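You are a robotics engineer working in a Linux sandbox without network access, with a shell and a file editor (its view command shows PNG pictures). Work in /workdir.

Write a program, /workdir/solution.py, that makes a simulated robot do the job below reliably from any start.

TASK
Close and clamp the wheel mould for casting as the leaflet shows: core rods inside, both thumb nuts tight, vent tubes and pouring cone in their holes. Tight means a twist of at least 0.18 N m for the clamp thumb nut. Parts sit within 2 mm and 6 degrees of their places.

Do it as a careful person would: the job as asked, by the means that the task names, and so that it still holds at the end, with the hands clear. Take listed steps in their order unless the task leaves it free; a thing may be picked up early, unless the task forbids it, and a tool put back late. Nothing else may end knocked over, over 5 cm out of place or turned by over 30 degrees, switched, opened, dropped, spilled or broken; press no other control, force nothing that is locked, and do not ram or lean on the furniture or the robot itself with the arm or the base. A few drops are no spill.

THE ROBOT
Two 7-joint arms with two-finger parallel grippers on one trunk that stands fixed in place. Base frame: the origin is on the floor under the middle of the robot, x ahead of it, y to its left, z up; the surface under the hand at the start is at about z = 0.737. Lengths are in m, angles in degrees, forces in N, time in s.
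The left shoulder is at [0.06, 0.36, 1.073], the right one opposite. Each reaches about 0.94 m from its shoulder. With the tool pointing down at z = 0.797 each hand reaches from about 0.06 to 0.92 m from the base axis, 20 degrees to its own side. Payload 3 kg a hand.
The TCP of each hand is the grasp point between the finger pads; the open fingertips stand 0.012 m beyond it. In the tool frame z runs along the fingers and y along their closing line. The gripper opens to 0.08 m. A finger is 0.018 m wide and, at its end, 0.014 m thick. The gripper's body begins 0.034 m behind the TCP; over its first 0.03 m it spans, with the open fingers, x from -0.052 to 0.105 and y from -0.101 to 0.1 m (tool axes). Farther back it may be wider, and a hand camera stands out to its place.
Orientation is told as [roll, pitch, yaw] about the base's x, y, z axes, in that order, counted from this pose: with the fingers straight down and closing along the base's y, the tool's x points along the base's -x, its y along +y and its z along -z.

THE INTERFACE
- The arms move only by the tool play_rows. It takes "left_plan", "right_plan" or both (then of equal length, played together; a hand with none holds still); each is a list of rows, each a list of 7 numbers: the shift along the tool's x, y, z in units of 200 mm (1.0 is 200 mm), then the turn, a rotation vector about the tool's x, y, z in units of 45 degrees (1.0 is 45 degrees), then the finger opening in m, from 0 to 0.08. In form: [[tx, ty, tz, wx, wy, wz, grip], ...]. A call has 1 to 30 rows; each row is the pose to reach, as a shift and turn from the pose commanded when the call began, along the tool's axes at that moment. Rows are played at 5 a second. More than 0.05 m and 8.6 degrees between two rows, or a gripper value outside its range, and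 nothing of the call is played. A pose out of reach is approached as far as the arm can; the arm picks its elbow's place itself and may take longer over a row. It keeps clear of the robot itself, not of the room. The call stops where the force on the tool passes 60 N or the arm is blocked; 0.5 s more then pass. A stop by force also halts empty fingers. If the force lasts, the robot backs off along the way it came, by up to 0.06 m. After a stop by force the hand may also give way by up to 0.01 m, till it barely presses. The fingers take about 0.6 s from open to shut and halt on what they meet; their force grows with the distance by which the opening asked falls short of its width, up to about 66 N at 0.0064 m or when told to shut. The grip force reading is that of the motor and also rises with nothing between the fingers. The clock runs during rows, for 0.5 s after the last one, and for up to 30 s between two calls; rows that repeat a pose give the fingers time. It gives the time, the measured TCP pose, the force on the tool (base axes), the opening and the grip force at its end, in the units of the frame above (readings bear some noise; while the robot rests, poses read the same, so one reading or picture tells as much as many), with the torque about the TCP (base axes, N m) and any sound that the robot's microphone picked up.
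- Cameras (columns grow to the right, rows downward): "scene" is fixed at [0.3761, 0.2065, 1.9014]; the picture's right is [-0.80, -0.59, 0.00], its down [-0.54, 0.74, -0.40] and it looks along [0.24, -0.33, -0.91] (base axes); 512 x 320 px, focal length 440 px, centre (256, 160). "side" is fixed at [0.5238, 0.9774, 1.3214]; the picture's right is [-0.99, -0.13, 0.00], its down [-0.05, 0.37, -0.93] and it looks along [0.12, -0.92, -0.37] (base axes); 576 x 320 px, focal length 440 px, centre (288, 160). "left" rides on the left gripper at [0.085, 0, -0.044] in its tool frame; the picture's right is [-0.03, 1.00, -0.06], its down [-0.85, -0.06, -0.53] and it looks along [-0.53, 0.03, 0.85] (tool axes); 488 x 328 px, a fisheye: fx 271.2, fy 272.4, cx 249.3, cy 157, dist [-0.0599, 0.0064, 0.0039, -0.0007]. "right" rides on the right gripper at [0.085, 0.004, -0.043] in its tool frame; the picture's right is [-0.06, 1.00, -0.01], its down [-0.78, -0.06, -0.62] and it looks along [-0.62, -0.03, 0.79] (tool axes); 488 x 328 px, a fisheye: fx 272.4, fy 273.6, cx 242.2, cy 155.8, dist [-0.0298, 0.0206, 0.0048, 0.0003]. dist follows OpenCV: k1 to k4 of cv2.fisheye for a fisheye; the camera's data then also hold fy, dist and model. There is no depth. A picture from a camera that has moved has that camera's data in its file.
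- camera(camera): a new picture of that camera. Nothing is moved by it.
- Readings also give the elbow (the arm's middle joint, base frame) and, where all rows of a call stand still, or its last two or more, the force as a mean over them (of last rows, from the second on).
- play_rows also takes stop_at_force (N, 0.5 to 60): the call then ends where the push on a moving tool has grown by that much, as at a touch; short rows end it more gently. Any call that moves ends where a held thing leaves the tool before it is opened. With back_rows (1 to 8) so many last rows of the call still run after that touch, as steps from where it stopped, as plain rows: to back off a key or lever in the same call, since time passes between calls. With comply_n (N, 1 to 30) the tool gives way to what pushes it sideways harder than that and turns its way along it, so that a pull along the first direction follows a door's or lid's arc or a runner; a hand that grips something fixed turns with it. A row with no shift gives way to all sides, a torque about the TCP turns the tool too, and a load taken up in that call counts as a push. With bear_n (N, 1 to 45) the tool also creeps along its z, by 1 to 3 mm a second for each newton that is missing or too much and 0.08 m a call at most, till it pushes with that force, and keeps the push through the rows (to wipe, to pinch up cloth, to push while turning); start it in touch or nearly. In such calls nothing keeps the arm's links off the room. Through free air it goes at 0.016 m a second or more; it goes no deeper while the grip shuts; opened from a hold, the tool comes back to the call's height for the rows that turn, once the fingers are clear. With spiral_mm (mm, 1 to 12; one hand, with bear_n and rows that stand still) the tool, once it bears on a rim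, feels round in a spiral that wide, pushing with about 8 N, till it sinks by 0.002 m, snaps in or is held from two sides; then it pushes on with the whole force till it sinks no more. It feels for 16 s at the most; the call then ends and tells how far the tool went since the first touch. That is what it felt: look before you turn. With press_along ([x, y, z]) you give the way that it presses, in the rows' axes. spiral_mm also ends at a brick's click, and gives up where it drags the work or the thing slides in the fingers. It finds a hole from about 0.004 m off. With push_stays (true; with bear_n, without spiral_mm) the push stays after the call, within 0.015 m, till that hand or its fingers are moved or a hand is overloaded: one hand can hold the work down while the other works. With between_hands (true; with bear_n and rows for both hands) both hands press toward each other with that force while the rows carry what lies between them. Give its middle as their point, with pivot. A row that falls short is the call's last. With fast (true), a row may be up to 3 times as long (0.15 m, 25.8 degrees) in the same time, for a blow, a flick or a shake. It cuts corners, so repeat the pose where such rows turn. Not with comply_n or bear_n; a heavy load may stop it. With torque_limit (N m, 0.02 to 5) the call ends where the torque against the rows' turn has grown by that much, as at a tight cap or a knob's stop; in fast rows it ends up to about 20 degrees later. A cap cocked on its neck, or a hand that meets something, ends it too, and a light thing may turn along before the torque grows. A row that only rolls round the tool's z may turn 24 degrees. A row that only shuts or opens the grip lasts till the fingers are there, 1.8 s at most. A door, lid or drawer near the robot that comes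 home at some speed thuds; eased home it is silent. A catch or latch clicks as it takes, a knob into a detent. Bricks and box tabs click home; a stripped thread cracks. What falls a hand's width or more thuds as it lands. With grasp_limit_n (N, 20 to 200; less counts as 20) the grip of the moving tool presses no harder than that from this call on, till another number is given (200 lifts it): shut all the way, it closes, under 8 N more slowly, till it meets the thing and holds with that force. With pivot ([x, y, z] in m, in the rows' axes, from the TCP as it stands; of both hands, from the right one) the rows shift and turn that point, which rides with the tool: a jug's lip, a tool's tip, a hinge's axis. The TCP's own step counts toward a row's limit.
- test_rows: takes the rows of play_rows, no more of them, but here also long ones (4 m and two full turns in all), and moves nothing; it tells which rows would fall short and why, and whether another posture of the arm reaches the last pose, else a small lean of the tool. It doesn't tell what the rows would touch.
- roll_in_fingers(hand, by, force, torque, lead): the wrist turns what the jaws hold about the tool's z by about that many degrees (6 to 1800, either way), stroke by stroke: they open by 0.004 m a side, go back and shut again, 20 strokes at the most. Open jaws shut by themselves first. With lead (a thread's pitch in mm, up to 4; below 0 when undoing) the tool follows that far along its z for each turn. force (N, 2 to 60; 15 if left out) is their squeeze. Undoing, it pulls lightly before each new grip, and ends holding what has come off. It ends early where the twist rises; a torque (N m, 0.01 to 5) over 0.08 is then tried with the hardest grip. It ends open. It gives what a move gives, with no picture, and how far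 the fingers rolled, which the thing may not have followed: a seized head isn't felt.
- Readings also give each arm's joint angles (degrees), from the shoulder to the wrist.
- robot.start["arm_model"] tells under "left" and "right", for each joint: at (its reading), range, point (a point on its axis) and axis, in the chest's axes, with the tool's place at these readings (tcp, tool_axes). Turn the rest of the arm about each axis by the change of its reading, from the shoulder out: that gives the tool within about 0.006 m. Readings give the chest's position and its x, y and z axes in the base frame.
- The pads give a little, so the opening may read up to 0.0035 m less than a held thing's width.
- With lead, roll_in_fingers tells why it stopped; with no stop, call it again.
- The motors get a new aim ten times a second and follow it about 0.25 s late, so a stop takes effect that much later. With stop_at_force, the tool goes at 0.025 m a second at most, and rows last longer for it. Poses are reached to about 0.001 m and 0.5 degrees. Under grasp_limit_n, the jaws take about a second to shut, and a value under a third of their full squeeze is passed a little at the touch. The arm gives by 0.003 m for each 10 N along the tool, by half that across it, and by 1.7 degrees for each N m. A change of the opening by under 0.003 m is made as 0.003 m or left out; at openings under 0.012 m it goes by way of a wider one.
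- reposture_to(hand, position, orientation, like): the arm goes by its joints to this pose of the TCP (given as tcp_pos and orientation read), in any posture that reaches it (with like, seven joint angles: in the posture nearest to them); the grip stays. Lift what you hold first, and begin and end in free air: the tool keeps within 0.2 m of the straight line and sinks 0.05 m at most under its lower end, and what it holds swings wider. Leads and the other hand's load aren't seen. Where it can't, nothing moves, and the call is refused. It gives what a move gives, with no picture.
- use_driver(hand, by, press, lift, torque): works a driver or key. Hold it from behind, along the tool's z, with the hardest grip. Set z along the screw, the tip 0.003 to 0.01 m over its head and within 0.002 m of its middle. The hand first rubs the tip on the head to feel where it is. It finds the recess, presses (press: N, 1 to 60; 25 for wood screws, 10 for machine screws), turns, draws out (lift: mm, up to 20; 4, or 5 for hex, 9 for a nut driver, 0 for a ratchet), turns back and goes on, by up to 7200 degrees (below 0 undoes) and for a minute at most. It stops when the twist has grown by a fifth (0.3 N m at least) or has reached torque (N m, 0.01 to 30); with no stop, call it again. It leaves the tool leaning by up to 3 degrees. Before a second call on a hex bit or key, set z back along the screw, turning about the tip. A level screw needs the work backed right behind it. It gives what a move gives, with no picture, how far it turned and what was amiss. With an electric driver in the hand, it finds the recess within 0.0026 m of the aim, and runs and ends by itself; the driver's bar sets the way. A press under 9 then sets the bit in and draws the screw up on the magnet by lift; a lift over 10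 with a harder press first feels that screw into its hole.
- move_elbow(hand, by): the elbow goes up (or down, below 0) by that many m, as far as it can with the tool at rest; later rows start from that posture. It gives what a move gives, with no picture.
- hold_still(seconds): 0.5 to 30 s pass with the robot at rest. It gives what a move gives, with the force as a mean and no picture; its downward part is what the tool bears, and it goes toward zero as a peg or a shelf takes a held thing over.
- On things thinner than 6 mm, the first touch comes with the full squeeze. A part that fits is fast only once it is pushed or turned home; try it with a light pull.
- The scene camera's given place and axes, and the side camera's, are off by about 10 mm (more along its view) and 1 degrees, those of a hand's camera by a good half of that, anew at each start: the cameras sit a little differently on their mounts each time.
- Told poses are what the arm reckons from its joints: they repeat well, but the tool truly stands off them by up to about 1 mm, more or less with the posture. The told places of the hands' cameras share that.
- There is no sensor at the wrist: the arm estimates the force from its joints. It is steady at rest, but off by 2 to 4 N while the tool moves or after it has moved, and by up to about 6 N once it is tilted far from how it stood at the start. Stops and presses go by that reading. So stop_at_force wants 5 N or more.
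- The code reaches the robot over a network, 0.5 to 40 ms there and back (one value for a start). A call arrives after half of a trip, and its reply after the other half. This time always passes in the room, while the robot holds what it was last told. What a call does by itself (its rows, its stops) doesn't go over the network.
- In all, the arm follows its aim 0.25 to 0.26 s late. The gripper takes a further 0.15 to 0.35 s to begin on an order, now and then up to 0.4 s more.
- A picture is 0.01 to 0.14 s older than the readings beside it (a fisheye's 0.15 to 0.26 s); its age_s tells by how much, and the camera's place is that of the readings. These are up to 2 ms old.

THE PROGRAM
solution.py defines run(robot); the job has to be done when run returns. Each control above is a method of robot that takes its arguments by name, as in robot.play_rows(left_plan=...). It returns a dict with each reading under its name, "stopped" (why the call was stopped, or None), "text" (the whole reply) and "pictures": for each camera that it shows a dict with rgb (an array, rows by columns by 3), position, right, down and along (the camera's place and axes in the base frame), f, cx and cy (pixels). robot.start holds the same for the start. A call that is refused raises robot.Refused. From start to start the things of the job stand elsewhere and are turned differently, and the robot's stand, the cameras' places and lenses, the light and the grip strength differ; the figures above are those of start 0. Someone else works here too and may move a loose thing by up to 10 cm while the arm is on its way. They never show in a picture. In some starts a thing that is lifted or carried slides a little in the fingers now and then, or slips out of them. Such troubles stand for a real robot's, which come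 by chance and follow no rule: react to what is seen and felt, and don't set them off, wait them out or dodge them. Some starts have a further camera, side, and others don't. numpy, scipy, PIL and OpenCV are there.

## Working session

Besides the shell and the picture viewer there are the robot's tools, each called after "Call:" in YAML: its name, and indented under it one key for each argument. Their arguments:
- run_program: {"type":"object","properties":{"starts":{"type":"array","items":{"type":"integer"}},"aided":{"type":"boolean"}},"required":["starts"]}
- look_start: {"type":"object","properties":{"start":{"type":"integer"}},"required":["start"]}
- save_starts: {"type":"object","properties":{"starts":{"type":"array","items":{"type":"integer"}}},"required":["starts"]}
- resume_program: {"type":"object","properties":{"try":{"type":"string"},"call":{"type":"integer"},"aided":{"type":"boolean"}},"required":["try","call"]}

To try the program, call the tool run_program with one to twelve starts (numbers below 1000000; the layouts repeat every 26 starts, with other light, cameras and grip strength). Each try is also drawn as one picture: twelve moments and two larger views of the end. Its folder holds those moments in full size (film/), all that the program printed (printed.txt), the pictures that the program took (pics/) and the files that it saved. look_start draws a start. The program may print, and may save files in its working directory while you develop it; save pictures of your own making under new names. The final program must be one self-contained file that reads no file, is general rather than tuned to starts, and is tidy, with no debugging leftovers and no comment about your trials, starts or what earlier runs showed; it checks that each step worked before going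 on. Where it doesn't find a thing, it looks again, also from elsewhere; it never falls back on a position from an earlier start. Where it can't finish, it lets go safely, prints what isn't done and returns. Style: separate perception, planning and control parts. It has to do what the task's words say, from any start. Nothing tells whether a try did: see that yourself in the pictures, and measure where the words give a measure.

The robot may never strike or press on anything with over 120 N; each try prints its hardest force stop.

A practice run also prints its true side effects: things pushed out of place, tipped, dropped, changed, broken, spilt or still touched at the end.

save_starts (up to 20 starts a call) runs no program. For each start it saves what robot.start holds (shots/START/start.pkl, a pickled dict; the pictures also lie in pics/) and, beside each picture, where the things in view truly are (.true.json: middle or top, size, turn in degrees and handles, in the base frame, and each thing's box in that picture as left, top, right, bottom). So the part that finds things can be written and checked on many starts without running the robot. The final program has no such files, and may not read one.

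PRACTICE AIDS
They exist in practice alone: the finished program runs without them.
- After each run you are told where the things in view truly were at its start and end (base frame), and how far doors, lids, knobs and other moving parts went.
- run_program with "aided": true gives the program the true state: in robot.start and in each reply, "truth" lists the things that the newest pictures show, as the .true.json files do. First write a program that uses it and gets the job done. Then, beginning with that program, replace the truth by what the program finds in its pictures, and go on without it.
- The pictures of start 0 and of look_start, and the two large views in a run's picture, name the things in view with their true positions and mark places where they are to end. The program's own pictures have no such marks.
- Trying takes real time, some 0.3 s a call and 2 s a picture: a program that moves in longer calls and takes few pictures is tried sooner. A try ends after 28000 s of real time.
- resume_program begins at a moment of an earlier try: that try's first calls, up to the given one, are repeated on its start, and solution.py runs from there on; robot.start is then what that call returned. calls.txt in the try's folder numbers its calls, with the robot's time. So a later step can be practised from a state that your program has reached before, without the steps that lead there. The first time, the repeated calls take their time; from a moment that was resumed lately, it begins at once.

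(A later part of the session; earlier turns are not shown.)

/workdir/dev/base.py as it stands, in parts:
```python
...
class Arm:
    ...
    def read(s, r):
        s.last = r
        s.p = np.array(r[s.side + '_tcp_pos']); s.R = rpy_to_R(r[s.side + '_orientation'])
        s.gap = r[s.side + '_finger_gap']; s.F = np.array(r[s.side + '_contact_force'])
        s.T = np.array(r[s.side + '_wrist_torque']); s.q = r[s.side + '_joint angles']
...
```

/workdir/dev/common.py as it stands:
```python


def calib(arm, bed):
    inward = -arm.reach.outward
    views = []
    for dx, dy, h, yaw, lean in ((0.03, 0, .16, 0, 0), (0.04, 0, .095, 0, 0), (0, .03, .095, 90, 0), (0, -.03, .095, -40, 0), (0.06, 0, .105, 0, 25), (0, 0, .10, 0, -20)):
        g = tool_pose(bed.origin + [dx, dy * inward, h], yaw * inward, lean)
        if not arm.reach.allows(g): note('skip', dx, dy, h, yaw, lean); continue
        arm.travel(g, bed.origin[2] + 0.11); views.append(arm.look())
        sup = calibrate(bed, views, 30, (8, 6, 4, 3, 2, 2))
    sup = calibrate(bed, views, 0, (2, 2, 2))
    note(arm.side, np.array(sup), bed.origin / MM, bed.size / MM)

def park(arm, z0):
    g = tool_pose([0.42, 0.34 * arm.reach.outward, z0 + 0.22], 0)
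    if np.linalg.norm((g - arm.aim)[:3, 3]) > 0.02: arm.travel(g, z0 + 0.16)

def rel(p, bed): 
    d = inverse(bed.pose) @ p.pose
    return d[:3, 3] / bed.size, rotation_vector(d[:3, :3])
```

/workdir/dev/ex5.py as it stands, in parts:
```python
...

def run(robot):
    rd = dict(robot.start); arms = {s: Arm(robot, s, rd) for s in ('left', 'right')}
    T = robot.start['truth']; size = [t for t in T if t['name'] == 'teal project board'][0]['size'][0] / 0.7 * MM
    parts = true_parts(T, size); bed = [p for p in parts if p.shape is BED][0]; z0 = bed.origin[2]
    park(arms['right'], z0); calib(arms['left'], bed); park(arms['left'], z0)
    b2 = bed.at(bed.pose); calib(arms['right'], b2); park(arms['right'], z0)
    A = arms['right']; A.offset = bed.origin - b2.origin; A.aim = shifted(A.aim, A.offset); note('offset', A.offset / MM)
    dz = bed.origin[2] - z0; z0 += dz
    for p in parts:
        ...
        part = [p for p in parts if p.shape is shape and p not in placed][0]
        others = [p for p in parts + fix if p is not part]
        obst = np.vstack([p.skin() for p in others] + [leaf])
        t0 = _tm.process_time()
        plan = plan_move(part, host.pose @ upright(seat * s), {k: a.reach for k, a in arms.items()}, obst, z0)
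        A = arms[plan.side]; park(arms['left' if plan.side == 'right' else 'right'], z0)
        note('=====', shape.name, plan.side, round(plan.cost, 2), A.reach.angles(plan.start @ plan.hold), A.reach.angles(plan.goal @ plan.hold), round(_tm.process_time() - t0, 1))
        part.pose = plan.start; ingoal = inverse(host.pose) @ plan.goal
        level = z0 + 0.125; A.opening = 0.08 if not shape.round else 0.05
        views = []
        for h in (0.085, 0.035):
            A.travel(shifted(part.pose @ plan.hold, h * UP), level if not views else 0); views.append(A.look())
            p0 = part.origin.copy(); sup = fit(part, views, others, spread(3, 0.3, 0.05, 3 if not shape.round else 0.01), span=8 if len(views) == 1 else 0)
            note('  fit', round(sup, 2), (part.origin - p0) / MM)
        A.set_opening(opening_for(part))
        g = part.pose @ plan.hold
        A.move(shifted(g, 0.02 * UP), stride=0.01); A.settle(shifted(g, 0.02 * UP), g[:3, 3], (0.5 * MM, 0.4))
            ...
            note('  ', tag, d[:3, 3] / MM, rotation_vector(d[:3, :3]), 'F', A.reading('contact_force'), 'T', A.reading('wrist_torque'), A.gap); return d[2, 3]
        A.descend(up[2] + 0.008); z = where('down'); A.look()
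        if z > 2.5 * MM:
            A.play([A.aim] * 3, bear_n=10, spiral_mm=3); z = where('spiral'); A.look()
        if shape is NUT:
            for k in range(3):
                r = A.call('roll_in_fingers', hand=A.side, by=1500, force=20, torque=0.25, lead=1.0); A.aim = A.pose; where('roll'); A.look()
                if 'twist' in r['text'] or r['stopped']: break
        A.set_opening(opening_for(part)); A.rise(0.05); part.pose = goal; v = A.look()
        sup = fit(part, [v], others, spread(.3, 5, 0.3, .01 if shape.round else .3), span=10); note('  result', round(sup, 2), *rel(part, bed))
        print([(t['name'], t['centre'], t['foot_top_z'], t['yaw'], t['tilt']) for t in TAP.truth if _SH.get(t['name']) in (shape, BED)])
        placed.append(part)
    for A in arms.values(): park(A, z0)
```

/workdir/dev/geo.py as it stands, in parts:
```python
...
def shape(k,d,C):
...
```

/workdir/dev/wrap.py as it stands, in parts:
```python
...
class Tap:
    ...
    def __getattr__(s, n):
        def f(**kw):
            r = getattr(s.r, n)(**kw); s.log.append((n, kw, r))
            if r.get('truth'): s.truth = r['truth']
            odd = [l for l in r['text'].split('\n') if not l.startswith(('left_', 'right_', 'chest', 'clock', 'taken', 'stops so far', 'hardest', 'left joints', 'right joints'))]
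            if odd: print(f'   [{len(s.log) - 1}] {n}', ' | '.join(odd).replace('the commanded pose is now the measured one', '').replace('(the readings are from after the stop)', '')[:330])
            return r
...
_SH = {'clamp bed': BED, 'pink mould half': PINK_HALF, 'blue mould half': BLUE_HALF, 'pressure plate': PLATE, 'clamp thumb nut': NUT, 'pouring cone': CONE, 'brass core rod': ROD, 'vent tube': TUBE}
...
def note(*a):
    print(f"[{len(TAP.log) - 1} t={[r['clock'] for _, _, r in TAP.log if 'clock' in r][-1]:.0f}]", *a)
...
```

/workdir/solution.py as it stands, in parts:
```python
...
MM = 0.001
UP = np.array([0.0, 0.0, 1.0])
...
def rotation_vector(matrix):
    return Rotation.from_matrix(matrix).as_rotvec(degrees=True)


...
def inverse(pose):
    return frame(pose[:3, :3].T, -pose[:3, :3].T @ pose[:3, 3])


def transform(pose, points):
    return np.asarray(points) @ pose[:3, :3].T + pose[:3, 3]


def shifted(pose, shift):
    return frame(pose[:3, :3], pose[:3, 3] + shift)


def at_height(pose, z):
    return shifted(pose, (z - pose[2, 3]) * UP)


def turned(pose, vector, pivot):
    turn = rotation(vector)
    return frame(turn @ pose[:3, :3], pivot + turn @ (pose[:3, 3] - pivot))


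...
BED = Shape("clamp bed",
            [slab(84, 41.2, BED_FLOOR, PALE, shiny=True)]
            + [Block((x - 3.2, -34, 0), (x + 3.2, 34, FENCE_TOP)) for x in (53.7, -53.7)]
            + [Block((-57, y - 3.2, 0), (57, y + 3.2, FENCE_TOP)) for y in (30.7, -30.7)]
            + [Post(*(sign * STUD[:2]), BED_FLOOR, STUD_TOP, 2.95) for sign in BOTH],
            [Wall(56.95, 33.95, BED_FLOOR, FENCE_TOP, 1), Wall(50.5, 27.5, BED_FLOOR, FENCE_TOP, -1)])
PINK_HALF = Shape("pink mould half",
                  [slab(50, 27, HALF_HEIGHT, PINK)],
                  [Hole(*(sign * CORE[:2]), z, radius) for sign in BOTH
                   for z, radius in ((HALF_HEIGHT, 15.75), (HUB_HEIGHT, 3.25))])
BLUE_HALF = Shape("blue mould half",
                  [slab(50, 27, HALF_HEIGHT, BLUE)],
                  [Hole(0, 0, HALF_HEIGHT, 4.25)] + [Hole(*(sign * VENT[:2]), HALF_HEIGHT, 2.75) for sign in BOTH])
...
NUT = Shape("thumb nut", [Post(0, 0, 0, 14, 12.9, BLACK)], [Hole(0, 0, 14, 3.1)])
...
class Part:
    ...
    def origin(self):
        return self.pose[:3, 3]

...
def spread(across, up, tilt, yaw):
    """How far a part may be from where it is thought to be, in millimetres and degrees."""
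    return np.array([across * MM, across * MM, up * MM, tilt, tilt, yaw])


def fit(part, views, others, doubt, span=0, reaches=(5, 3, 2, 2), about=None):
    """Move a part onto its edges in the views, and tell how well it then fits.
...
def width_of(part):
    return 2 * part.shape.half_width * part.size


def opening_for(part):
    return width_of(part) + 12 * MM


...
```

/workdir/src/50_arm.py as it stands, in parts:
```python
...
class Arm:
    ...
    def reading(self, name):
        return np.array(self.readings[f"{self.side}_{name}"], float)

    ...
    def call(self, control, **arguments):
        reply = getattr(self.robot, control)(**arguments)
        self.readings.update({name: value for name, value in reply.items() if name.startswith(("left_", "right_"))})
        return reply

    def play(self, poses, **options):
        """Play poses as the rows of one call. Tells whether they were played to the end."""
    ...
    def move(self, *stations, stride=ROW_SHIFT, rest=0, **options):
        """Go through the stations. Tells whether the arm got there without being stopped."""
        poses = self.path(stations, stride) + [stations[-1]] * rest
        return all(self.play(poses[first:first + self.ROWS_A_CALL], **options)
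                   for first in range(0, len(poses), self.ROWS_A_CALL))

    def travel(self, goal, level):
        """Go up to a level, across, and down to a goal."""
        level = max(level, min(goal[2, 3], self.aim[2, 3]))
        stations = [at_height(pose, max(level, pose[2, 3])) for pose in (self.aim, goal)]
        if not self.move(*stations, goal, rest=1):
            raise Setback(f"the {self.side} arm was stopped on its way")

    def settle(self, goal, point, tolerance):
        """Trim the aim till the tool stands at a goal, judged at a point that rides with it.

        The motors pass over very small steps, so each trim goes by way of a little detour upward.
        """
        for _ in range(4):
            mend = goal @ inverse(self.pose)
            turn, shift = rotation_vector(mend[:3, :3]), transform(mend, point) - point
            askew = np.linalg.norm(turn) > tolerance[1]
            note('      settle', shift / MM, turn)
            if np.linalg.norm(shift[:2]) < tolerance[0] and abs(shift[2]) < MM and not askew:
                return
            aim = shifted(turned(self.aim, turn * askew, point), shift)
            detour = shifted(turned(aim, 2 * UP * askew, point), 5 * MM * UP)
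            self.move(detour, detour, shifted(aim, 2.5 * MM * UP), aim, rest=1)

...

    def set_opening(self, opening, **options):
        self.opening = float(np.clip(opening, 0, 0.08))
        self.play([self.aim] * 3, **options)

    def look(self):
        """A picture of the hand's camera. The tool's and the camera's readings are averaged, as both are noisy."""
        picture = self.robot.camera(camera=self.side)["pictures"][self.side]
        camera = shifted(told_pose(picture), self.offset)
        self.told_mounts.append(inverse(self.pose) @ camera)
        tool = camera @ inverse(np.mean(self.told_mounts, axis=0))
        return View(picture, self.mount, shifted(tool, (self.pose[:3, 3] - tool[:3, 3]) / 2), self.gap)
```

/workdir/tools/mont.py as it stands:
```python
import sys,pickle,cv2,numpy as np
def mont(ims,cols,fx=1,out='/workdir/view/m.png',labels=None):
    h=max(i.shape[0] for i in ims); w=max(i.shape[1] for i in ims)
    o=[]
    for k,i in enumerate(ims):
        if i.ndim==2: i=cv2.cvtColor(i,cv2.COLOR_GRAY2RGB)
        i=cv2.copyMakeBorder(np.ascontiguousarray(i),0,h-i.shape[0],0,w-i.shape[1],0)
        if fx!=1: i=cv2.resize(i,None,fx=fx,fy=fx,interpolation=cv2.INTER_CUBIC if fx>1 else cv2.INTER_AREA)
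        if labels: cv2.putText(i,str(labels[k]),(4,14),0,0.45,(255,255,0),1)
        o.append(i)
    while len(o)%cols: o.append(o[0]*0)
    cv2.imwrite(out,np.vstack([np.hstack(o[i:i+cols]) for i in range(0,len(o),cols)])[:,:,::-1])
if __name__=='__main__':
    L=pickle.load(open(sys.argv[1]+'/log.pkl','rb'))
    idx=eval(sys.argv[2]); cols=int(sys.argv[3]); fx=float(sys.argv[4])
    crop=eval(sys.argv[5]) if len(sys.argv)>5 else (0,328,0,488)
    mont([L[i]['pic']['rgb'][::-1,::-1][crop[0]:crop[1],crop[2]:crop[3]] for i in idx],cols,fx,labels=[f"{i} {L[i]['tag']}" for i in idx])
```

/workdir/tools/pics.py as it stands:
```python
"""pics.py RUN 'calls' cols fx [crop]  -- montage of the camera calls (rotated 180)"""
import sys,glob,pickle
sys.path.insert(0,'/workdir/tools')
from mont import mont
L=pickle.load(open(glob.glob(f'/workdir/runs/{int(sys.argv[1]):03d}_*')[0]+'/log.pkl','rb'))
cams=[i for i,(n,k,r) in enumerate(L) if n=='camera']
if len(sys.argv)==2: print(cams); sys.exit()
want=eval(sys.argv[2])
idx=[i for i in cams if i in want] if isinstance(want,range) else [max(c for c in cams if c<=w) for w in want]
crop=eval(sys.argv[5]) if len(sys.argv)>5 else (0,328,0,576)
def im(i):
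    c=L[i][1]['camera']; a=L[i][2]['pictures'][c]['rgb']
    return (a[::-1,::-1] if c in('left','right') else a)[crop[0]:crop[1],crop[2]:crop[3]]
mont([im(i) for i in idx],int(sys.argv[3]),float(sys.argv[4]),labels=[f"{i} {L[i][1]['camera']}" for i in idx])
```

View /workdir/view/m.png

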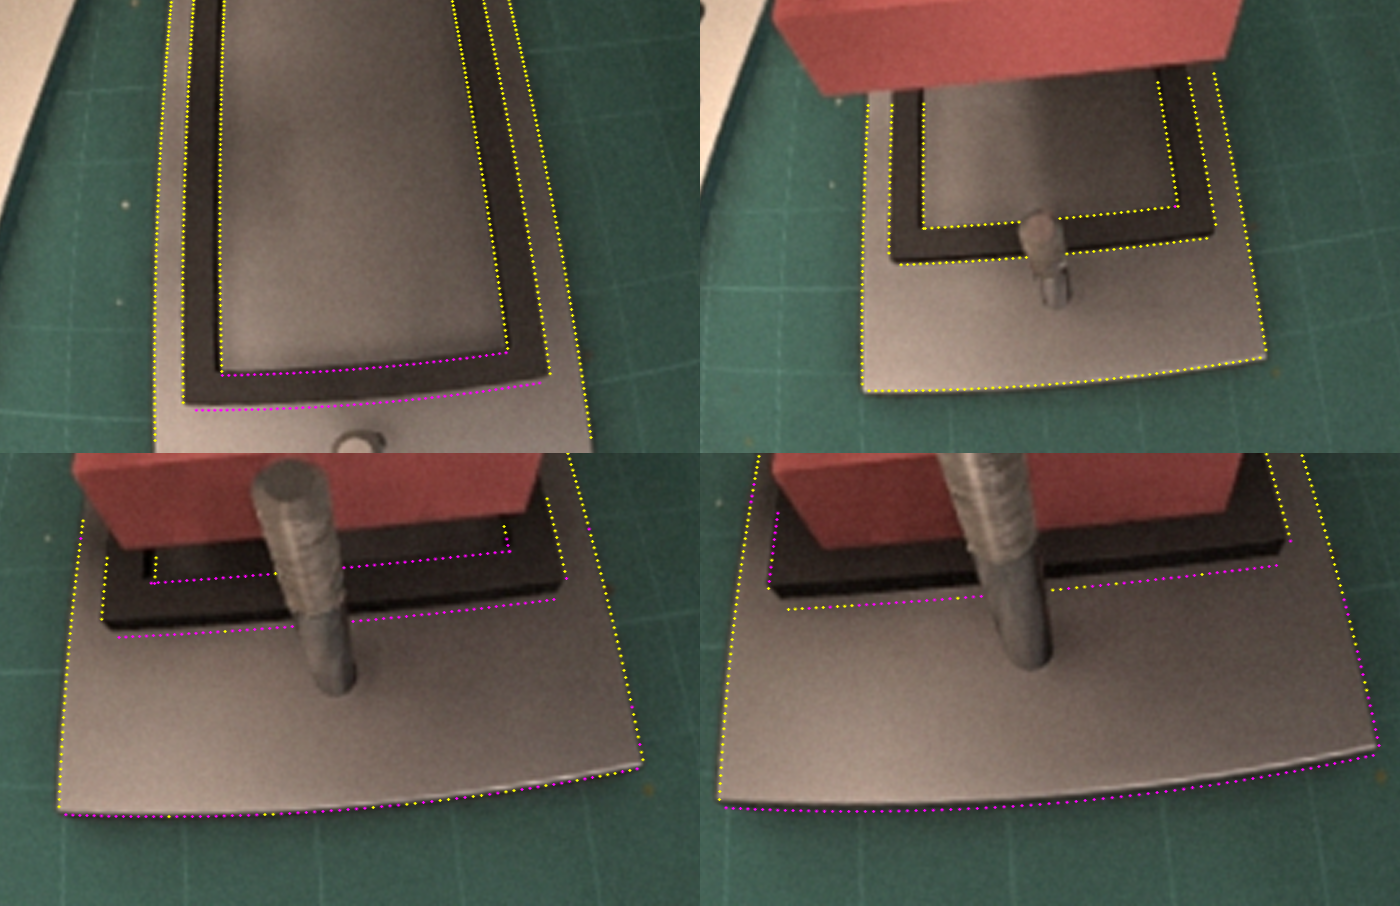

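```bash
cd /workdir && python - <<'E'
s=open('src/50_arm.py').read()
a=s.index('    def settle('); b=s.index('    def set_opening(')
s=s[:a]+'''    def settle(self, goal, point, off, askew):
        """Trim the aim till the tool is less than `off` and `askew` from a goal, judged at a point of its load.

        The motors pass over very small steps, so each trim goes by way of a little detour upward. As each
        landing scatters, later trims are smaller.
        """
        for attempt in range(10):
            mend = goal @ inverse(self.pose)
            turn, shift = rotation_vector(mend[:3, :3]), transform(mend, point) - point
            turning = np.linalg.norm(turn * [0.4, 0.4, 1]) > askew
            if np.linalg.norm(shift * [1, 1, 0.15]) < off and not turning:
                break
            gain = 1.0 if np.linalg.norm(shift) > 1.2 * MM else 0.7 / (1 + 0.3 * attempt)
            aim = shifted(turned(self.aim, gain * turn * turning, point), gain * shift)
            detour = shifted(turned(aim, 3 * UP * turning, point), 6 * MM * UP)
            self.play([detour, detour, shifted(aim, 3 * MM * UP), aim, aim])
        note('      settle', attempt, shift / MM, turn)

    def descend(self, level, force=7.0, stride=1.3 * MM):
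        """Go straight down to a level, or till something is touched. Tells whether the level was reached."""
        line = self.aim
        if self.move(at_height(line, level), stride=stride, stop_at_force=force):
            return True
        self.aim = at_height(line, self.aim[2, 3])
        return False

    def rise(self, height, stride=0.01):
        """Go straight up into free air, where the measured pose shows where the aim is."""
        self.move(shifted(self.aim, height * UP), stride=stride, rest=2)
        miss = inverse(self.aim) @ self.pose
        if np.linalg.norm(miss[:3, 3]) > 1.5 * MM or np.linalg.norm(rotation_vector(miss[:3, :3])) > 0.9:
            self.aim = self.pose

'''+s[b:]
s=s.replace('goal, rest=1):\n            raise','goal, rest=4):\n            raise')
open('src/50_arm.py','w').write(s)
s=open('dev/common.py').read()
s=s.replace("(0, .03, .095, 90, 0), (0, -.03, .095, -40, 0), (0.06, 0, .105, 0, 25), (0, 0, .10, 0, -20))","(0.06, 0, .105, 0, 25), (0, 0, .10, 0, -20), (0, -.02, .095, -30, 0), (0, .03, .095, 90, 0), (-0.02, .01, .095, 155, 0))")
open('dev/common.py','w').write(s)
s=open('dev/ex5.py').read(); s='\n\n'+s[s.index('def run(robot)'):]
a=s.index('        level = z0 + 0.125'); b=s.index("        A.set_opening(opening_for(part)); A.rise(0.05)")
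s=s[:a]+'''        level = z0 + 0.125; A.opening = 0.08; d_entry = (entry - seat[2]) * s
        views = []
        for h in (0.07, 0.04):
            A.travel(shifted(plan.goal @ plan.hold, (d_entry + h) * UP), level if not views else 0); views.append(A.look())
        for p in placed:
            if not p.shape.round:
                p0 = p.origin.copy(); sup = fit(p, views, others, spread(1, 0.5, 0.02, .5), reaches=(5, 3, 2, 2)); note('  host', p.shape.name, round(sup, 2), (p.origin - p0) / MM, *rel(p, bed))
        views = []
        for h in (0.085, 0.035):
            A.travel(shifted(part.pose @ plan.hold, h * UP), level if not views else 0); views.append(A.look())
            p0 = part.origin.copy(); sup = fit(part, views, others, spread(3, 0.2, 0.05, 3 if not shape.round else 0.01), span=8 if len(views) == 1 else 0)
            note('  fit', round(sup, 2), (part.origin - p0) / MM)
        A.set_opening(opening_for(part))
        g = part.pose @ plan.hold
        A.settle(shifted(g, 0.035 * UP), g[:3, 3] + 0.035 * UP, 0.4 * MM, 0.4)
        A.descend(g[2, 3], stride=4 * MM); A.move(A.aim)
        views.append(A.look()); p0 = part.origin.copy(); sup = fit(part, views, others, spread(1, 0.3, 0.05, 1 if not shape.round else 0.01), reaches=(2, 2)); note('  fit', round(sup, 2), (part.origin - p0) / MM)
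        A.set_opening(0, grasp_limit_n=20 if shape in (PINK_HALF, BLUE_HALF) else 40); note('  gap', A.gap, width_of(part), A.reading('gripper_force'), A.reading('contact_force'))
        held = inverse(A.pose) @ part.pose
        def inhand(v, d):
            part.pose = v.tool @ held
            sup = fit(part, [v], others, np.array(d) * [MM, MM, MM, 1, 1, 1], reaches=(5, 3, 2, 2), about=v.tool)
            h2 = inverse(v.tool) @ part.pose; note('  inhand', round(sup, 2), h2[:3, 3] / MM, (h2 - held)[:3, 3] / MM, rotation_vector(h2[:3, :3] @ held[:3, :3].T), A.gap, A.reading('contact_force'))
            return h2
        A.rise(0.02, 0.004); A.rise(0.06, 0.02); held = inhand(A.look(), [.003, 1, .003, .05, .003, .01 if shape.round else 1])
        goal = host.pose @ ingoal; g = goal @ inverse(held)
        up = (d_entry + 0.003) * UP
        A.travel(shifted(g, up + 0.02 * UP), z0 + 0.11 + held[2, 3]); inhand(A.look(), [.5, .3, .05, .05, .05, .01 if shape.round else .3])
        A.move(shifted(g, up), stride=0.004, rest=1); A.settle(shifted(g, up), goal[:3, 3] + up, 0.2 * MM, 0.6 if shape.round else 0.15)
        def where(tag):
            d = inverse(goal) @ A.pose @ held
            note('  ', tag, d[:3, 3] / MM, rotation_vector(d[:3, :3]), 'F', A.reading('contact_force'), 'T', A.reading('wrist_torque'), A.gap); return d[2, 3]
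        for dx, dy in ((0, 0), (.6, 0), (-.6, 0), (0, .5), (0, -.5), (1.2, 0), (-1.2, 0)):
            if dx or dy:
                o = goal[:3, :3] @ [dx * MM, dy * MM, 0]; A.move(at_height(A.aim, g[2, 3] + up[2])); A.settle(shifted(g, up + o), goal[:3, 3] + up, 0.2 * MM, 0.6 if shape.round else 0.15)
            z = 1
            for k in range(4):
                A.descend(g[2, 3] - 0.01, force=7 if k == 0 else 10); z, zb = where(f'down {dx} {dy} entry {d_entry / MM:.1f}'), z
                if zb - z < 0.7 * MM: break
            A.look()
            if z < d_entry - 3 * MM or shape is NUT: break
        if shape is NUT:
            for k in range(3):
                r = A.call('roll_in_fingers', hand=A.side, by=1500, force=20, torque=0.25, lead=1.0); A.aim = A.pose; where('roll'); A.look()
                print([(t['name'], t['centre'], t['foot_top_z'], t['yaw'], t['tilt']) for t in TAP.truth if _SH.get(t['name']) in (shape, BED)])
                if 'twist' in r['text'] or r['stopped']: break
'''+s[b:]
open('dev/ex5.py','w').write(s)
s=open('dev/wrap.py').read()
s=s.replace("if odd: print","if odd and 'as much as was asked' not in odd[0]: print")
open('dev/wrap.py','w').write(s)
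E
cat src/*.py dev/common.py dev/ex5.py dev/wrap.py > solution.py; python -c "import solution"
```

```text
(no output)
```

Call:
run_program:
  starts: [24]
  aided: true

```text
start 24: the program ran to its end; ended at 959 s after 404 calls; force stops 0; side effects: none; picture: runs/013_start24/film.png
truly, at the start (base frame, m): pink mould half middle [0.581, -0.182, 0.756], turned -61.0 degrees; blue mould half middle [0.547, 0.163, 0.754], turned 148.0 degrees; pressure plate middle [0.693, -0.03, 0.749], turned 78.0 degrees; brass core rod middle [0.68, 0.227, 0.76], turned 94.0 degrees; vent tube middle [0.685, 0.144, 0.773], turned 107.0 degrees; brass core rod middle [0.705, 0.191, 0.762], turned 153.0 degrees; vent tube middle [0.704, 0.101, 0.775], turned -67.0 degrees; pouring cone middle [0.731, -0.162, 0.768], turned -127.0 degrees; clamp thumb nut middle [0.751, 0.09, 0.752], turned 153.0 degrees; clamp thumb nut middle [0.737, -0.306, 0.752], turned 84.0 degrees; clamp bed middle [0.594, -0.013, 0.775], turned -90.0 degrees; teal project board middle [0.639, -0.013, 0.749], turned -90.0 degrees
truly, at the end (base frame, m): pink mould half middle [0.588, -0.008, 0.766], turned -99.0 degrees; blue mould half middle [0.588, -0.008, 0.782], turned 81.0 degrees; pressure plate middle [0.588, -0.009, 0.795], turned 81.0 degrees; brass core rod middle [0.584, -0.032, 0.773], turned 66.0 degrees; vent tube middle [0.643, 0.201, 0.747], turned 108.0 degrees; brass core rod middle [0.592, 0.015, 0.773], turned 126.0 degrees; vent tube middle [0.584, 0.026, 0.817], turned -115.0 degrees; pouring cone middle [0.588, -0.008, 0.804], turned -87.0 degrees; clamp thumb nut middle [0.578, -0.074, 0.806], turned 171.0 degrees; clamp thumb nut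 middle [0.598, 0.056, 0.806], turned -117.0 degrees; clamp bed middle [0.588, -0.009, 0.775], turned -99.0 degrees
82, 0.026, 0.817], [0.79, 0.844], -111.0, 19), ('clamp bed', [0.587, -0.009, 0.775], [0.745, 0.806], -99.0, 0)]
[339 t=866] ===== pouring cone right 0.79 [ 0. -0. 38.] [-0.1   0.1  72.84] 0.4
[343 t=873]   host clamp bed 0.34 [ 0.05 -0.25  0.85] [0. 0. 0.] [0. 0. 0.]
[343 t=873]   host pink mould half 0.0 [0. 0. 0.] [4.03 0.04 7.21] [-0.04 -0.02 -0.3 ]
[343 t=873]   host blue mould half 0.11 [-0.86 -0.27 -0.03] [ 1.89 -3.74 25.04] [-0.01 -0.14 -1.93]
[343 t=873]   host pressure plate 0.19 [ 0.05  0.61 -0.15] [ 2.09 -0.73 43.95] [  0.84  -0.13 178.62]
[345 t=876]   fit 0.96 [0.16 0.96 0.26]
[347 t=878]   fit 0.96 [-0.12 -0.06  0.21]
[349 t=881]       settle 1 [-0.19 -0.11  0.04] [-0.01 -0.33 -0.2 ]
[352 t=884]   fit 0.85 [-0.14 -0.07  0.24]
[353 t=886]   gap 0.0324 0.03371860869137423 32.0 [-1.   3.6  0.7]
[356 t=890]   inhand 0.5 [ 0.14 -0.14 43.89] [-0.   -0.39 -0.  ] [ 0.02 -0.   -0.  ] 0.0324 [ 1.4  2.4 -0.2]
[358 t=893]   inhand 0.64 [ 0.25 -0.09 43.84] [ 0.11  0.05 -0.05] [-0.01 -0.04 -0.  ] 0.0324 [0.3 3.2 1.9]
[369 t=910]       settle 9 [-0.31  0.54 -0.34] [-0.1   0.14  0.02]
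[370 t=912]    down 0 0 entry 21.0 [ 0.51 -0.46 20.82] [-0.   -0.14 -0.02] F [-1.3  2.8  0.6] T [-0.29 -0.06 -0.17] 0.0324
[371 t=913]    down 0 0 entry 21.0 [-0.06 -0.33 20.52] [-0.   -0.14 -0.02] F [0.1 3.4 0.2] T [-0.32  0.08 -0.22] 0.0324
[377 t=920]       settle 4 [-0.12 -0.09 -0.24] [-0.1   0.14  0.02]
[378 t=922]    down 0.6 0 entry 21.0 [ 0.39  0.23 20.22] [-0.   -0.14 -0.02] F [0.1 2.6 1.4] T [-0.29  0.14 -0.08] 0.0324
[379 t=924]    down 0.6 0 entry 21.0 [ 0.58 -0.1  19.82] [-0.1  -0.14 -0.02] F [-0.9  1.1  1.5] T [-0.09 -0.05 -0.18] 0.0324
[383 t=927]       settle 2 [0.01 0.17 0.06] [-0.1   0.14  0.02]
[384 t=930]    down -0.6 0 entry 21.0 [-0.61  0.75 19.72] [-0.   -0.14 -0.02] F [-0.1  2.6 -0.1] T [-0.19  0.08 -0.17] 0.0324
[385 t=931]    down -0.6 0 entry 21.0 [-0.77  0.6  19.32] [-0.   -0.14 -0.02] F [-1.5  2.5  0.2] T [-0.26  0.06 -0.24] 0.0324
[397 t=947]       settle 9 [ 0.32 -0.31  0.56] [-0.1   0.14  0.02]
[398 t=950]    down 0 0.5 entry 21.0 [-0.01  0.72 11.32] [-0.1  -0.24 -0.02] F [-0.1  3.7 -0.7] T [-0.16 -0.06 -0.18] 0.0324
[399 t=952]    down 0 0.5 entry 21.0 [ 0.45  0.76 11.22] [-0.   -0.14 -0.02] F [-1.   2.1  3. ] T [-0.23 -0.05 -0.16] 0.0324
[403 t=955]   result 0.67 [ 1.17 -5.59 34.4 ] [ -0.59  -1.34 163.06]
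[('pouring cone', [0.588, -0.008, 0.804], [0.781, 0.827], -87.0, 0), ('clamp bed', [0.588, -0.009, 0.775], [0.745, 0.806], -99.0, 0)]
cpu 12
```

```bash
cd /workdir && grep -v -e '  fit' -e host runs/013_start24/printed.txt | cut -c1-330 | sed 's/  */ /g' | head -110
```

```text
[15 t=27] left [0.99 0.99 0.99 0.99 0.99 0.99 0.99] [593.93 -11.84 744.58] 0.9990076757815524
[30 t=58] right [0.99 0.99 0.99 0.99 0.99 1. 0.95] [593.84 -12.44 744.8 ] 1.0006875716776429
[31 t=64] offset [ 0.09 0.6 -0.22]
[31 t=64] ===== pink mould half left 1.83 [ 0. -0. -61.] [ 0.03 0.05 -90.21] 0.1
[40 t=78] settle 0 [-0.13 0.1 0.03] [-0.01 -0.12 0.24]
[44 t=83] gap 0.0527 0.053946414492203824 18.8 [ 0.5 -0.4 -0.1]
[47 t=86] inhand 0.59 [-0.43 -0.21 19.74] [-0. 0.19 -0. ] [0.04 0. 0.13] 0.0527 [ 0.2 1.1 -1.3]
[49 t=90] inhand 0.65 [-0.8 -0.06 19.99] [-0.37 0.15 0.26] [ 0.02 -0.06 0.06] 0.0527 [1. 0.3 0. ]
[52 t=94] settle 2 [-0.03 -0.12 -0.45] [-0.22 -0.08 0.06]
[53 t=97] down 0 0 entry 4.8 [ 0.31 0.83 -0.15] [-0.08 0.12 -0.06] F [0.3 1.3 0.9] T [-0.15 0.14 -0.14] 0.0527
[54 t=99] down 0 0 entry 4.8 [ 0.21 0.83 -0.15] [-0.08 0.12 -0.06] F [1.3 0.1 0.5] T [-0.06 0.16 -0.15] 0.0527
[58 t=102] result 0.93 [ 0.39 0.95 10.04] [-0.09 0. 0.01]
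[('pink mould half', [0.595, -0.013, 0.766], [0.755, 0.777], -90.0, 0), ('clamp bed', [0.594, -0.013, 0.775], [0.745, 0.806], -90.0, 0)]
[58 t=102] ===== core rod left 2.21 [ 0. -0. -26.] [ 0.02 0.15 -45.23] 1.1
[67 t=118] settle 0 [0.14 0.07 0.34] [0.02 0.08 0.2 ]
[71 t=123] gap 0.0049 0.005834204826564266 32.2 [ 0.1 1.2 -0.4]
[74 t=126] inhand 0.61 [-0.37 0.14 30.29] [-0. -0.09 -0. ] [ 0. -0. 0.] 0.0049 [ 0. -0.3 -0.7]
[76 t=130] inhand 0.83 [-1.34 0.15 30.28] [-0.97 0.01 -0.01] [-0. -0.01 0. ] 0.0049 [-0.1 -0.9 -2. ]
[77 t=132] settle 0 [ 0.09 0.09 -0.05] [-0.07 0.13 0.12]
[78 t=136] down 0 0 entry 9.4 [ 0.28 0.3 -0.85] [ 0.14 -0.04 -0.12] F [-0.7 -0.3 0.2] T [ 0.13 -0.06 -0.08] 0.0049
[79 t=137] down 0 0 entry 9.4 [ 0.42 0.3 -0.85] [ 0.14 -0.04 -0.12] F [-0.9 0.3 1. ] T [ 0.1 -0.03 -0.1 ] 0.0049
[83 t=141] result 0.77 [23.8 0.58 13.58] [-0.13 0.04 45.01]
[('brass core rod', [0.594, -0.036, 0.773], [0.758, 0.788], 74.0, 0), ('brass core rod', [0.705, 0.191, 0.762], [0.747, 0.777], 153.0, 0), ('clamp bed', [0.594, -0.013, 0.775], [0.745, 0.806], -90.0, 0)]
[83 t=141] ===== core rod left 1.8 [ 0. -0. -27.] [ 0.02 0.14 -45.18] 0.8
[92 t=153] settle 0 [-0.26 -0.19 -0.16] [-0.05 -0.09 -0.1 ]
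[96 t=158] gap 0.0049 0.005834204826564266 31.9 [ 0. 0.4 -0.6]
[99 t=162] inhand 0.63 [ 1.07 -0.23 30.25] [-0. 0.01 -0. ] [ 0. -0. -0.] 0.0049 [ 1. -0.7 -2.2]
[101 t=165] inhand 0.62 [ 0.69 -0.08 30.25] [-0.38 0.15 0. ] [-0. -0.01 0. ] 0.0049 [ 0.9 1.3 -0.9]
[102 t=167] settle 0 [ 0.11 0.12 -0.01] [-0.05 0.06 -0.05]
[103 t=169] down 0 0 entry 9.4 [0.42 0.11 8. ] [ 0.08 -0.01 0.05] F [ 0.4 -0.1 0. ] T [-0.02 0.14 -0.01] 0.0049
[104 t=170] down 0 0 entry 9.4 [ 0.49 -0.1 7.6 ] [ 0.08 -0.01 0.05] F [ 0.2 -0.6 -0.2] T [ 0.08 0.13 -0.1 ] 0.0049
[112 t=180] settle 6 [ 0.13 0.1 -0.41] [-0.05 0.06 -0.05]
[113 t=182] down 0.6 0 entry 9.4 [0.13 0.11 8. ] [ 0.08 -0.01 0.05] F [0. 0.3 0.4] T [ 0.06 0.05 -0.13] 0.0049
[114 t=184] down 0.6 0 entry 9.4 [0.28 0.11 7.6 ] [ 0.08 -0.01 0.05] F [ 0.6 -0.3 0.1] T [ 0.08 0.1 -0.22] 0.0049
[118 t=188] settle 2 [ 0.09 -0.15 0.2 ] [-0.05 0.06 -0.05]
[119 t=190] down -0.6 0 entry 9.4 [-0.27 -0.31 -0.4 ] [ 0.08 -0.01 0.05] F [0.4 0. 1.1] T [-0.06 0.16 -0.15] 0.0049
[120 t=192] down -0.6 0 entry 9.4 [ 0.01 -0.31 -0.5 ] [ 0.08 -0.01 0.05] F [0.2 0.4 1.2] T [-0.06 0.14 -0.08] 0.0049
[124 t=196] result 0.75 [-24.18 0.5 13.73] [-0.06 0.03 45.04]
[('brass core rod', [0.594, -0.036, 0.773], [0.758, 0.788], 75.0, 0), ('brass core rod', [0.594, 0.012, 0.773], [0.758, 0.788], 136.0, 0), ('clamp bed', [0.594, -0.013, 0.775], [0.745, 0.806], -90.0, 0)]
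[124 t=196] ===== blue mould half left 1.03 [ 0. -0. -32.] [ 0.01 0.13 -90.15] 0.0
[134 t=210] settle 1 [-0.32 0.17 -0.51] [ 0.13 0.02 -0.01]
[138 t=215] gap 0.0529 0.053946414492203824 18.9 [0.7 0. 0.2]
[141 t=219] inhand 0.64 [ 0.37 -0.19 16.01] [ 0. -0.12 0. ] [ 0.02 -0. -0.15] 0.0529 [ 0.5 -0.8 -1.1]
[143 t=222] inhand 0.71 [ 0.3 -0.12 16.24] [-0.07 0.07 0.22] [ 0.01 -0.05 0.15] 0.0529 [ 0.4 0.2 -1. ]
[154 t=240] settle 9 [-0.25 0. -0.36] [-0. 0.12 0.05]
[155 t=244] down 0 0 entry 15.0 [-0.03 0.15 -0.05] [ 0.12 0.1 -0.05] F [ 0.9 -0.5 0.1] T [0.06 0.21 0.02] 0.0537
[156 t=245] down 0 0 entry 15.0 [-0.03 0.15 -0.05] [ 0.12 0.1 -0.05] F [ 1.1 -0.8 -0.4] T [0.08 0.15 0.01] 0.0537
[160 t=249] result 0.98 [-0.45 0.33 28. ] [-0.02 -0.15 -0.14]
[('blue mould half', [0.595, -0.012, 0.782], [0.773, 0.791], 90.0, 0), ('clamp bed', [0.594, -0.013, 0.775], [0.745, 0.806], -90.0, 0)]
[161 t=254] ===== pressure plate right 2.55 [ 0. -0. 78.] [ 0.03 0.09 89.78] 0.2
[172 t=269] settle 2 [-0.14 0.21 0.66] [ 0.09 -0.12 0.28]
[176 t=274] gap 0.0478 0.04795236843751451 31.5 [0.7 1.5 1.4]
[179 t=277] inhand 0.82 [ 0.54 0.21 14.1 ] [ 0. -0.16 0. ] [ 0.02 -0. -0.02] 0.0478 [ 0.2 1.9 -2. ]
[181 t=280] inhand 0.89 [ 0.72 0.16 14.17] [ 0.18 -0.06 0.07] [ 0. -0.01 0.08] 0.0478 [ 0.2 1.2 -1.3]
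[185 t=286] settle 3 [ 0.16 -0.02 -0.55] [-0.32 0.17 -0.02]
[186 t=290] down 0 0 entry 14.5 [ 0.82 -0.53 -0.16] [-0.16 -0.32 0.02] F [-0.6 1.7 0.8] T [-0.17 -0.01 -0.2 ] 0.0478
[187 t=292] down 0 0 entry 14.5 [ 0.72 -0.53 -0.16] [-0.16 -0.32 0.02] F [ 2.5 3.1 -0.3] T [-0.2 0.22 -0.22] 0.0478
[191 t=296] result 0.96 [-0.83 0.26 45.57] [ 0.86 -0.12 180. ]
[('pressure plate', [0.595, -0.013, 0.795], [0.791, 0.799], 90.0, 0), ('clamp bed', [0.596, -0.012, 0.775], [0.745, 0.806], -90.0, 0)]
[192 t=301] ===== thumb nut left 1.29 [ 0. -0. -12.] [ 0.03 0.09 -60.23] 0.6
[202 t=317] settle 1 [-0.36 -0.17 -0.06] [-0.19 0.05 -0.1 ]
[206 t=322] gap 0.0246 0.025774398035164053 32.3 [0.1 0.9 0.5]
[209 t=326] inhand 0.97 [ 0.69 0.05 15.62] [-0. -0.11 -0. ] [ 0. -0. 0.] 0.0246 [-0.4 1.3 -1.1]
[211 t=329] inhand 0.95 [ 0.63 0.01 15.61] [-0.06 -0.03 -0.02] [-0. -0. -0.] 0.0246 [ 0.6 0.7 -1.3]
[220 t=343] settle 8 [-0.14 -0.06 -0.38] [-0.12 0.35 0.17]
[221 t=345] down 0 0 entry 6.5 [-0.39 -0.14 5.67] [ 0.26 0.04 -0.17] F [-0.2 -0.4 0. ] T [-0.01 -0.05 0.03] 0.0246
[222 t=347] down 0 0 entry 6.5 [-0.39 -0.14 5.67] [ 0.26 0.04 -0.17] F [-0.2 -0.5 0.4] T [-0.02 -0.07 -0.01] 0.0246
 [224] roll_in_fingers fingers rolled: 1100.0 | strokes: 7
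[224 t=411] roll [-0.08 -0.5 2.38] [ -1.01 -0.36 159.33] F [-1. -0.4 -1.3] T [ 0.14 -0.06 -0.15] 0.0386
[('clamp thumb nut', [0.594, -0.077, 0.809], [0.802, 0.816], 84.0, 0), ('clamp thumb nut', [0.737, -0.306, 0.752], [0.745, 0.759], 84.0, 0), ('clamp bed', [0.595, -0.011, 0.775], [0.745, 0.806], -91.0, 0)]
 [226] roll_in_fingers fingers rolled: 900.0 | strokes: 6
[226 t=474] roll [-2.16 -1.08 -1.03] [ -0.84 -0.24 158.53] F [-0.8 1.2 -0.4] T [-0.09 0.05 -0.08] 0.0386
[('clamp thumb nut', [0.593, -0.076, 0.807], [0.8, 0.814], -97.0, 0), ('clamp thumb nut', [0.737, -0.306, 0.752], [0.745, 0.759], 84.0, 0), ('clamp bed', [0.595, -0.01, 0.775], [0.745, 0.806], -91.0, 0)]
 [228] roll_in_fingers fingers rolled: 425.0 | strokes: 6 | stopped: the twist at the wrist rose to the torque asked for
[228 t=530] roll [-4.57 -0.92 -1.94] [ 0.13 -0.73 -46.27] F [-0.9 -0.1 -0.4] T [-0.01 -0.01 -0.18] 0.0386
[('clamp thumb nut', [0.592, -0.074, 0.806], [0.799, 0.813], 177.0, 0), ('clamp thumb nut', [0.737, -0.306, 0.752], [0.745, 0.759], 84.0, 0), ('clamp bed', [0.594, -0.008, 0.775], [0.745, 0.806], -92.0, 0)]
[232 t=534] result 0.85 [64.62 -3.46 50.74] [-0.16 -0.31 30. ]
[('clamp thumb nut', [0.592, -0.074, 0.806], [0.799, 0.813], 177.0, 0), ('clamp thumb nut', [0.737, -0.306, 0.752], [0.745, 0.759], 84.0, 0), ('clamp bed', [0.594, -0.008, 0.775], [0.745, 0.806], -92.0, 0)]
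[233 t=539] ===== thumb nut right 1.4 [ 0. -0. 24.] [ 0.03 0.09 59.67] 0.5
[243 t=557] settle 1 [-0.2 -0.09 0.16] [-0.08 0.18 0.1 ]
[247 t=562] gap 0.0251 0.025774398035164053 32.3 [0.3 2.8 1.2]
[250 t=566] inhand 0.97 [ 0.92 0.19 14.18] [-0. 0.27 -0. ] [-0. -0. 0.] 0.0251 [ 1.5 0.7 -0.6]
[252 t=570] inhand 0.96 [ 0.78 0.21 14.14] [-0.15 0.01 -0.04] [ 0.01 -0.01 -0. ] 0.0251 [-1.1 2.1 0. ]
[257 t=578] settle 4 [-0.15 -0.06 -0.34] [-0.27 -0.21 -0.06]
[258 t=580] down 0 0 entry 6.5 [0.13 0.47 4.93] [ 0.22 -0.12 0.06] F [0.4 2. 1. ] T [-0.28 0.02 -0.06] 0.0251
[259 t=582] down 0 0 entry 6.5 [0.18 0.38 4.93] [ 0.22 -0.12 0.06] F [0.3 2.3 1. ] T [-0.27 0.02 -0.07] 0.0251
 [261] roll_in_fingers fingers rolled: 1040.0 | strokes: 7
[261 t=645] roll [ 1.7 -0.17 1.75] [ 1.4 -1.02 -140.73] F [-0.1 2.7 -0.5] T [-0.38 0.01 -0.12] 0.0394
[('clamp thumb nut', [0.592, -0.074, 0.806], [0.799, 0.813], 177.0, 0), ('clamp thumb nut', [0.597, 0.057, 0.81], [0.803, 0.817], 157.0, 0), ('clamp bed', [0.595, -0.008, 0.775], [0.745, 0.806], -92.0, 0)]
 [263] roll_in_fingers fingers rolled: 900.0 | strokes: 6
[263 t=707] roll [ 1.62 -0.78 -0.45] [ 0.94 -0.91 -141.13] F [-1.4 2.4 0.9] T [-0.28 -0.18 -0.14] 0.0394
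[('clamp thumb nut', [0.592, -0.075, 0.806], [0.799, 0.813], 177.0, 0), ('clamp thumb nut', [0.597, 0.057, 0.807], [0.8, 0.814], -23.0, 0), ('clamp bed', [0.595, -0.009, 0.775], [0.745, 0.806], -92.0, 0)]
 [265] roll_in_fingers fingers rolled: 456.0 | strokes: 5 | stopped: the twist at the wrist rose to the torque asked for
[265 t=755] roll [-0.15 -1.02 -1.48] [ -0.68 -1.08 -10.94] F [-1.4 1.9 0. ] T [-0.27 -0.07 -0.13] 0.0397
[('clamp thumb nut', [0.577, -0.074, 0.806], [0.799, 0.813], 170.0, 0), ('clamp thumb nut', [0.597, 0.057, 0.806], [0.799, 0.813], -118.0, 0), ('clamp bed', [0.587, -0.009, 0.775], [0.745, 0.806], -99.0, 0)]
[269 t=758] result 0.97 [-65.48 0.84 53.15] [ -0.13 0.15 150. ]
[('clamp thumb nut', [0.577, -0.074, 0.806], [0.799, 0.813], 170.0, 0), ('clamp thumb nut', [0.597, 0.057, 0.806], [0.799, 0.813], -118.0, 0), ('clamp bed', [0.587, -0.009, 0.775], [0.745, 0.806], -99.0, 0)]
[270 t=763] ===== vent tube left 0.76 [ 0. -0. -28.] [ -0.1 0.1 -61.63] 0.5
[280 t=778] settle 1 [-0.07 0.03 -0.55] [ 0.49 -0.15 0. ]
[284 t=783] gap 0.0 0.004835197150782713 23.7 [-0.1 0.1 -0.7]
[287 t=787] inhand 0.03 [-0.15 0.54 48.75] [-0. -0.14 -0. ] [-0. -0. 0.] 0.0 [ 0.8 -0.7 -1.4]
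[289 t=790] inhand 0.0 [-0.16 0.59 48.75] [-0. 0.05 -0. ] [-0. -0. -0.] 0.0 [ 0.7 -0.1 -0.6]
[300 t=807] settle 9 [ 0.65 -0.12 0.54] [ 0.04 0.07 -0.13]
[301 t=813] down 0 0 entry 21.0 [ -0.18 -0.05 -11.06] [ 0.04 -0.06 0.13] F [-0.3 0.5 -0.1] T [0.01 0.11 0.05] 0.0
[302 t=814] down 0 0 entry 21.0 [ -0.18 -0.05 -10.96] [ 0.04 -0.06 0.13] F [-0.3 0.5 0. ] T [0. 0.11 0.05] 0.0
[306 t=818] result 0.12 [28.75 8.56 28.16] [ 0.06 -0.1 28.66]
[('vent tube', [0.643, 0.201, 0.747], [0.744, 0.751], 108.0, 90), ('vent tube', [0.704, 0.101, 0.775], [0.747, 0.802], -67.0, 0), ('clamp bed', [0.587, -0.009, 0.775], [0.745, 0.806], -99.0, 0)]
[306 t=818] ===== vent tube left 0.78 [ 0. -0. -37.] [ -0.1 0.1 -76.53] 0.7
[317 t=833] settle 2 [-0.09 -0.12 0.02] [-0.09 -0.06 0. ]
[321 t=838] gap 0.0043 0.004835197150782713 32.0 [ 0.7 -0.3 -0.6]
```

```bash
cd /workdir && sed -n '/^\[270/,/^\[339/p' runs/013_start24/printed.txt | grep -v host | cut -c1-260 | sed 's/  */ /g'; python tools/pics.py 13 '[276,278,283,327,334,403]' 3 1
```

```text
[270 t=763] ===== vent tube left 0.76 [ 0. -0. -28.] [ -0.1 0.1 -61.63] 0.5
[276 t=773] fit 0.07 [ 6.82 -4.43 0.03]
[278 t=775] fit 0.06 [ 0.11 0.66 -0.02]
[280 t=778] settle 1 [-0.07 0.03 -0.55] [ 0.49 -0.15 0. ]
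[283 t=782] fit 0.05 [0.14 0.07 0.06]
[284 t=783] gap 0.0 0.004835197150782713 23.7 [-0.1 0.1 -0.7]
[287 t=787] inhand 0.03 [-0.15 0.54 48.75] [-0. -0.14 -0. ] [-0. -0. 0.] 0.0 [ 0.8 -0.7 -1.4]
[289 t=790] inhand 0.0 [-0.16 0.59 48.75] [-0. 0.05 -0. ] [-0. -0. -0.] 0.0 [ 0.7 -0.1 -0.6]
[300 t=807] settle 9 [ 0.65 -0.12 0.54] [ 0.04 0.07 -0.13]
[301 t=813] down 0 0 entry 21.0 [ -0.18 -0.05 -11.06] [ 0.04 -0.06 0.13] F [-0.3 0.5 -0.1] T [0.01 0.11 0.05] 0.0
[302 t=814] down 0 0 entry 21.0 [ -0.18 -0.05 -10.96] [ 0.04 -0.06 0.13] F [-0.3 0.5 0. ] T [0. 0.11 0.05] 0.0
[306 t=818] result 0.12 [28.75 8.56 28.16] [ 0.06 -0.1 28.66]
[('vent tube', [0.643, 0.201, 0.747], [0.744, 0.751], 108.0, 90), ('vent tube', [0.704, 0.101, 0.775], [0.747, 0.802], -67.0, 0), ('clamp bed', [0.587, -0.009, 0.775], [0.745, 0.806], -99.0, 0)]
[306 t=818] ===== vent tube left 0.78 [ 0. -0. -37.] [ -0.1 0.1 -76.53] 0.7
[312 t=826] fit 0.91 [ 0.2 1.26 -0.02]
[314 t=828] fit 0.9 [ 0.19 -0.1 -0. ]
[317 t=833] settle 2 [-0.09 -0.12 0.02] [-0.09 -0.06 0. ]
[320 t=836] fit 0.92 [-0. 0.01 0.06]
[321 t=838] gap 0.0043 0.004835197150782713 32.0 [ 0.7 -0.3 -0.6]
[324 t=841] inhand 0.82 [ 0.24 -0.02 49.28] [-0. 0.39 -0. ] [-0. -0. 0.] 0.0043 [ 0. 1.1 -1.1]
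[326 t=844] inhand 0.94 [-0.36 0.05 49.28] [-0.6 0.07 -0. ] [ 0. -0.01 0. ] 0.0043 [ 1.1 -0.9 -1. ]
[331 t=852] settle 4 [-0.07 0.06 -0.07] [ 0.09 0.19 -0.26]
[332 t=854] down 0 0 entry 21.0 [-0.26 -0.21 18.85] [ 0.17 -0.13 0.26] F [-0.5 1.3 -1.5] T [ 0.14 0.04 -0.23] 0.0043
[333 t=857] down 0 0 entry 21.0 [ 0.21 0.02 12.85] [ 0.07 -0.13 0.26] F [-0.9 0.8 2. ] T [ 0.16 0.13 -0.06] 0.0043
[334 t=858] down 0 0 entry 21.0 [ 0.24 0.1 12.85] [ 0.07 -0.03 0.26] F [-0.5 0.2 1.1] T [ 0.11 0.09 -0.14] 0.0043
[338 t=862] result 0.12 [-25.66 -12.43 29.15] [-0.12 -0.16 13.19]
[('vent tube', [0.643, 0.201, 0.747], [0.744, 0.751], 108.0, 90), ('vent tube', [0.582, 0.026, 0.817], [0.79, 0.844], -111.0, 19), ('clamp bed', [0.587, -0.009, 0.775], [0.745, 0.806], -99.0, 0)]
[339 t=866] ===== pouring cone right 0.79 [ 0. -0. 38.] [-0.1 0.1 72.84] 0.4
```

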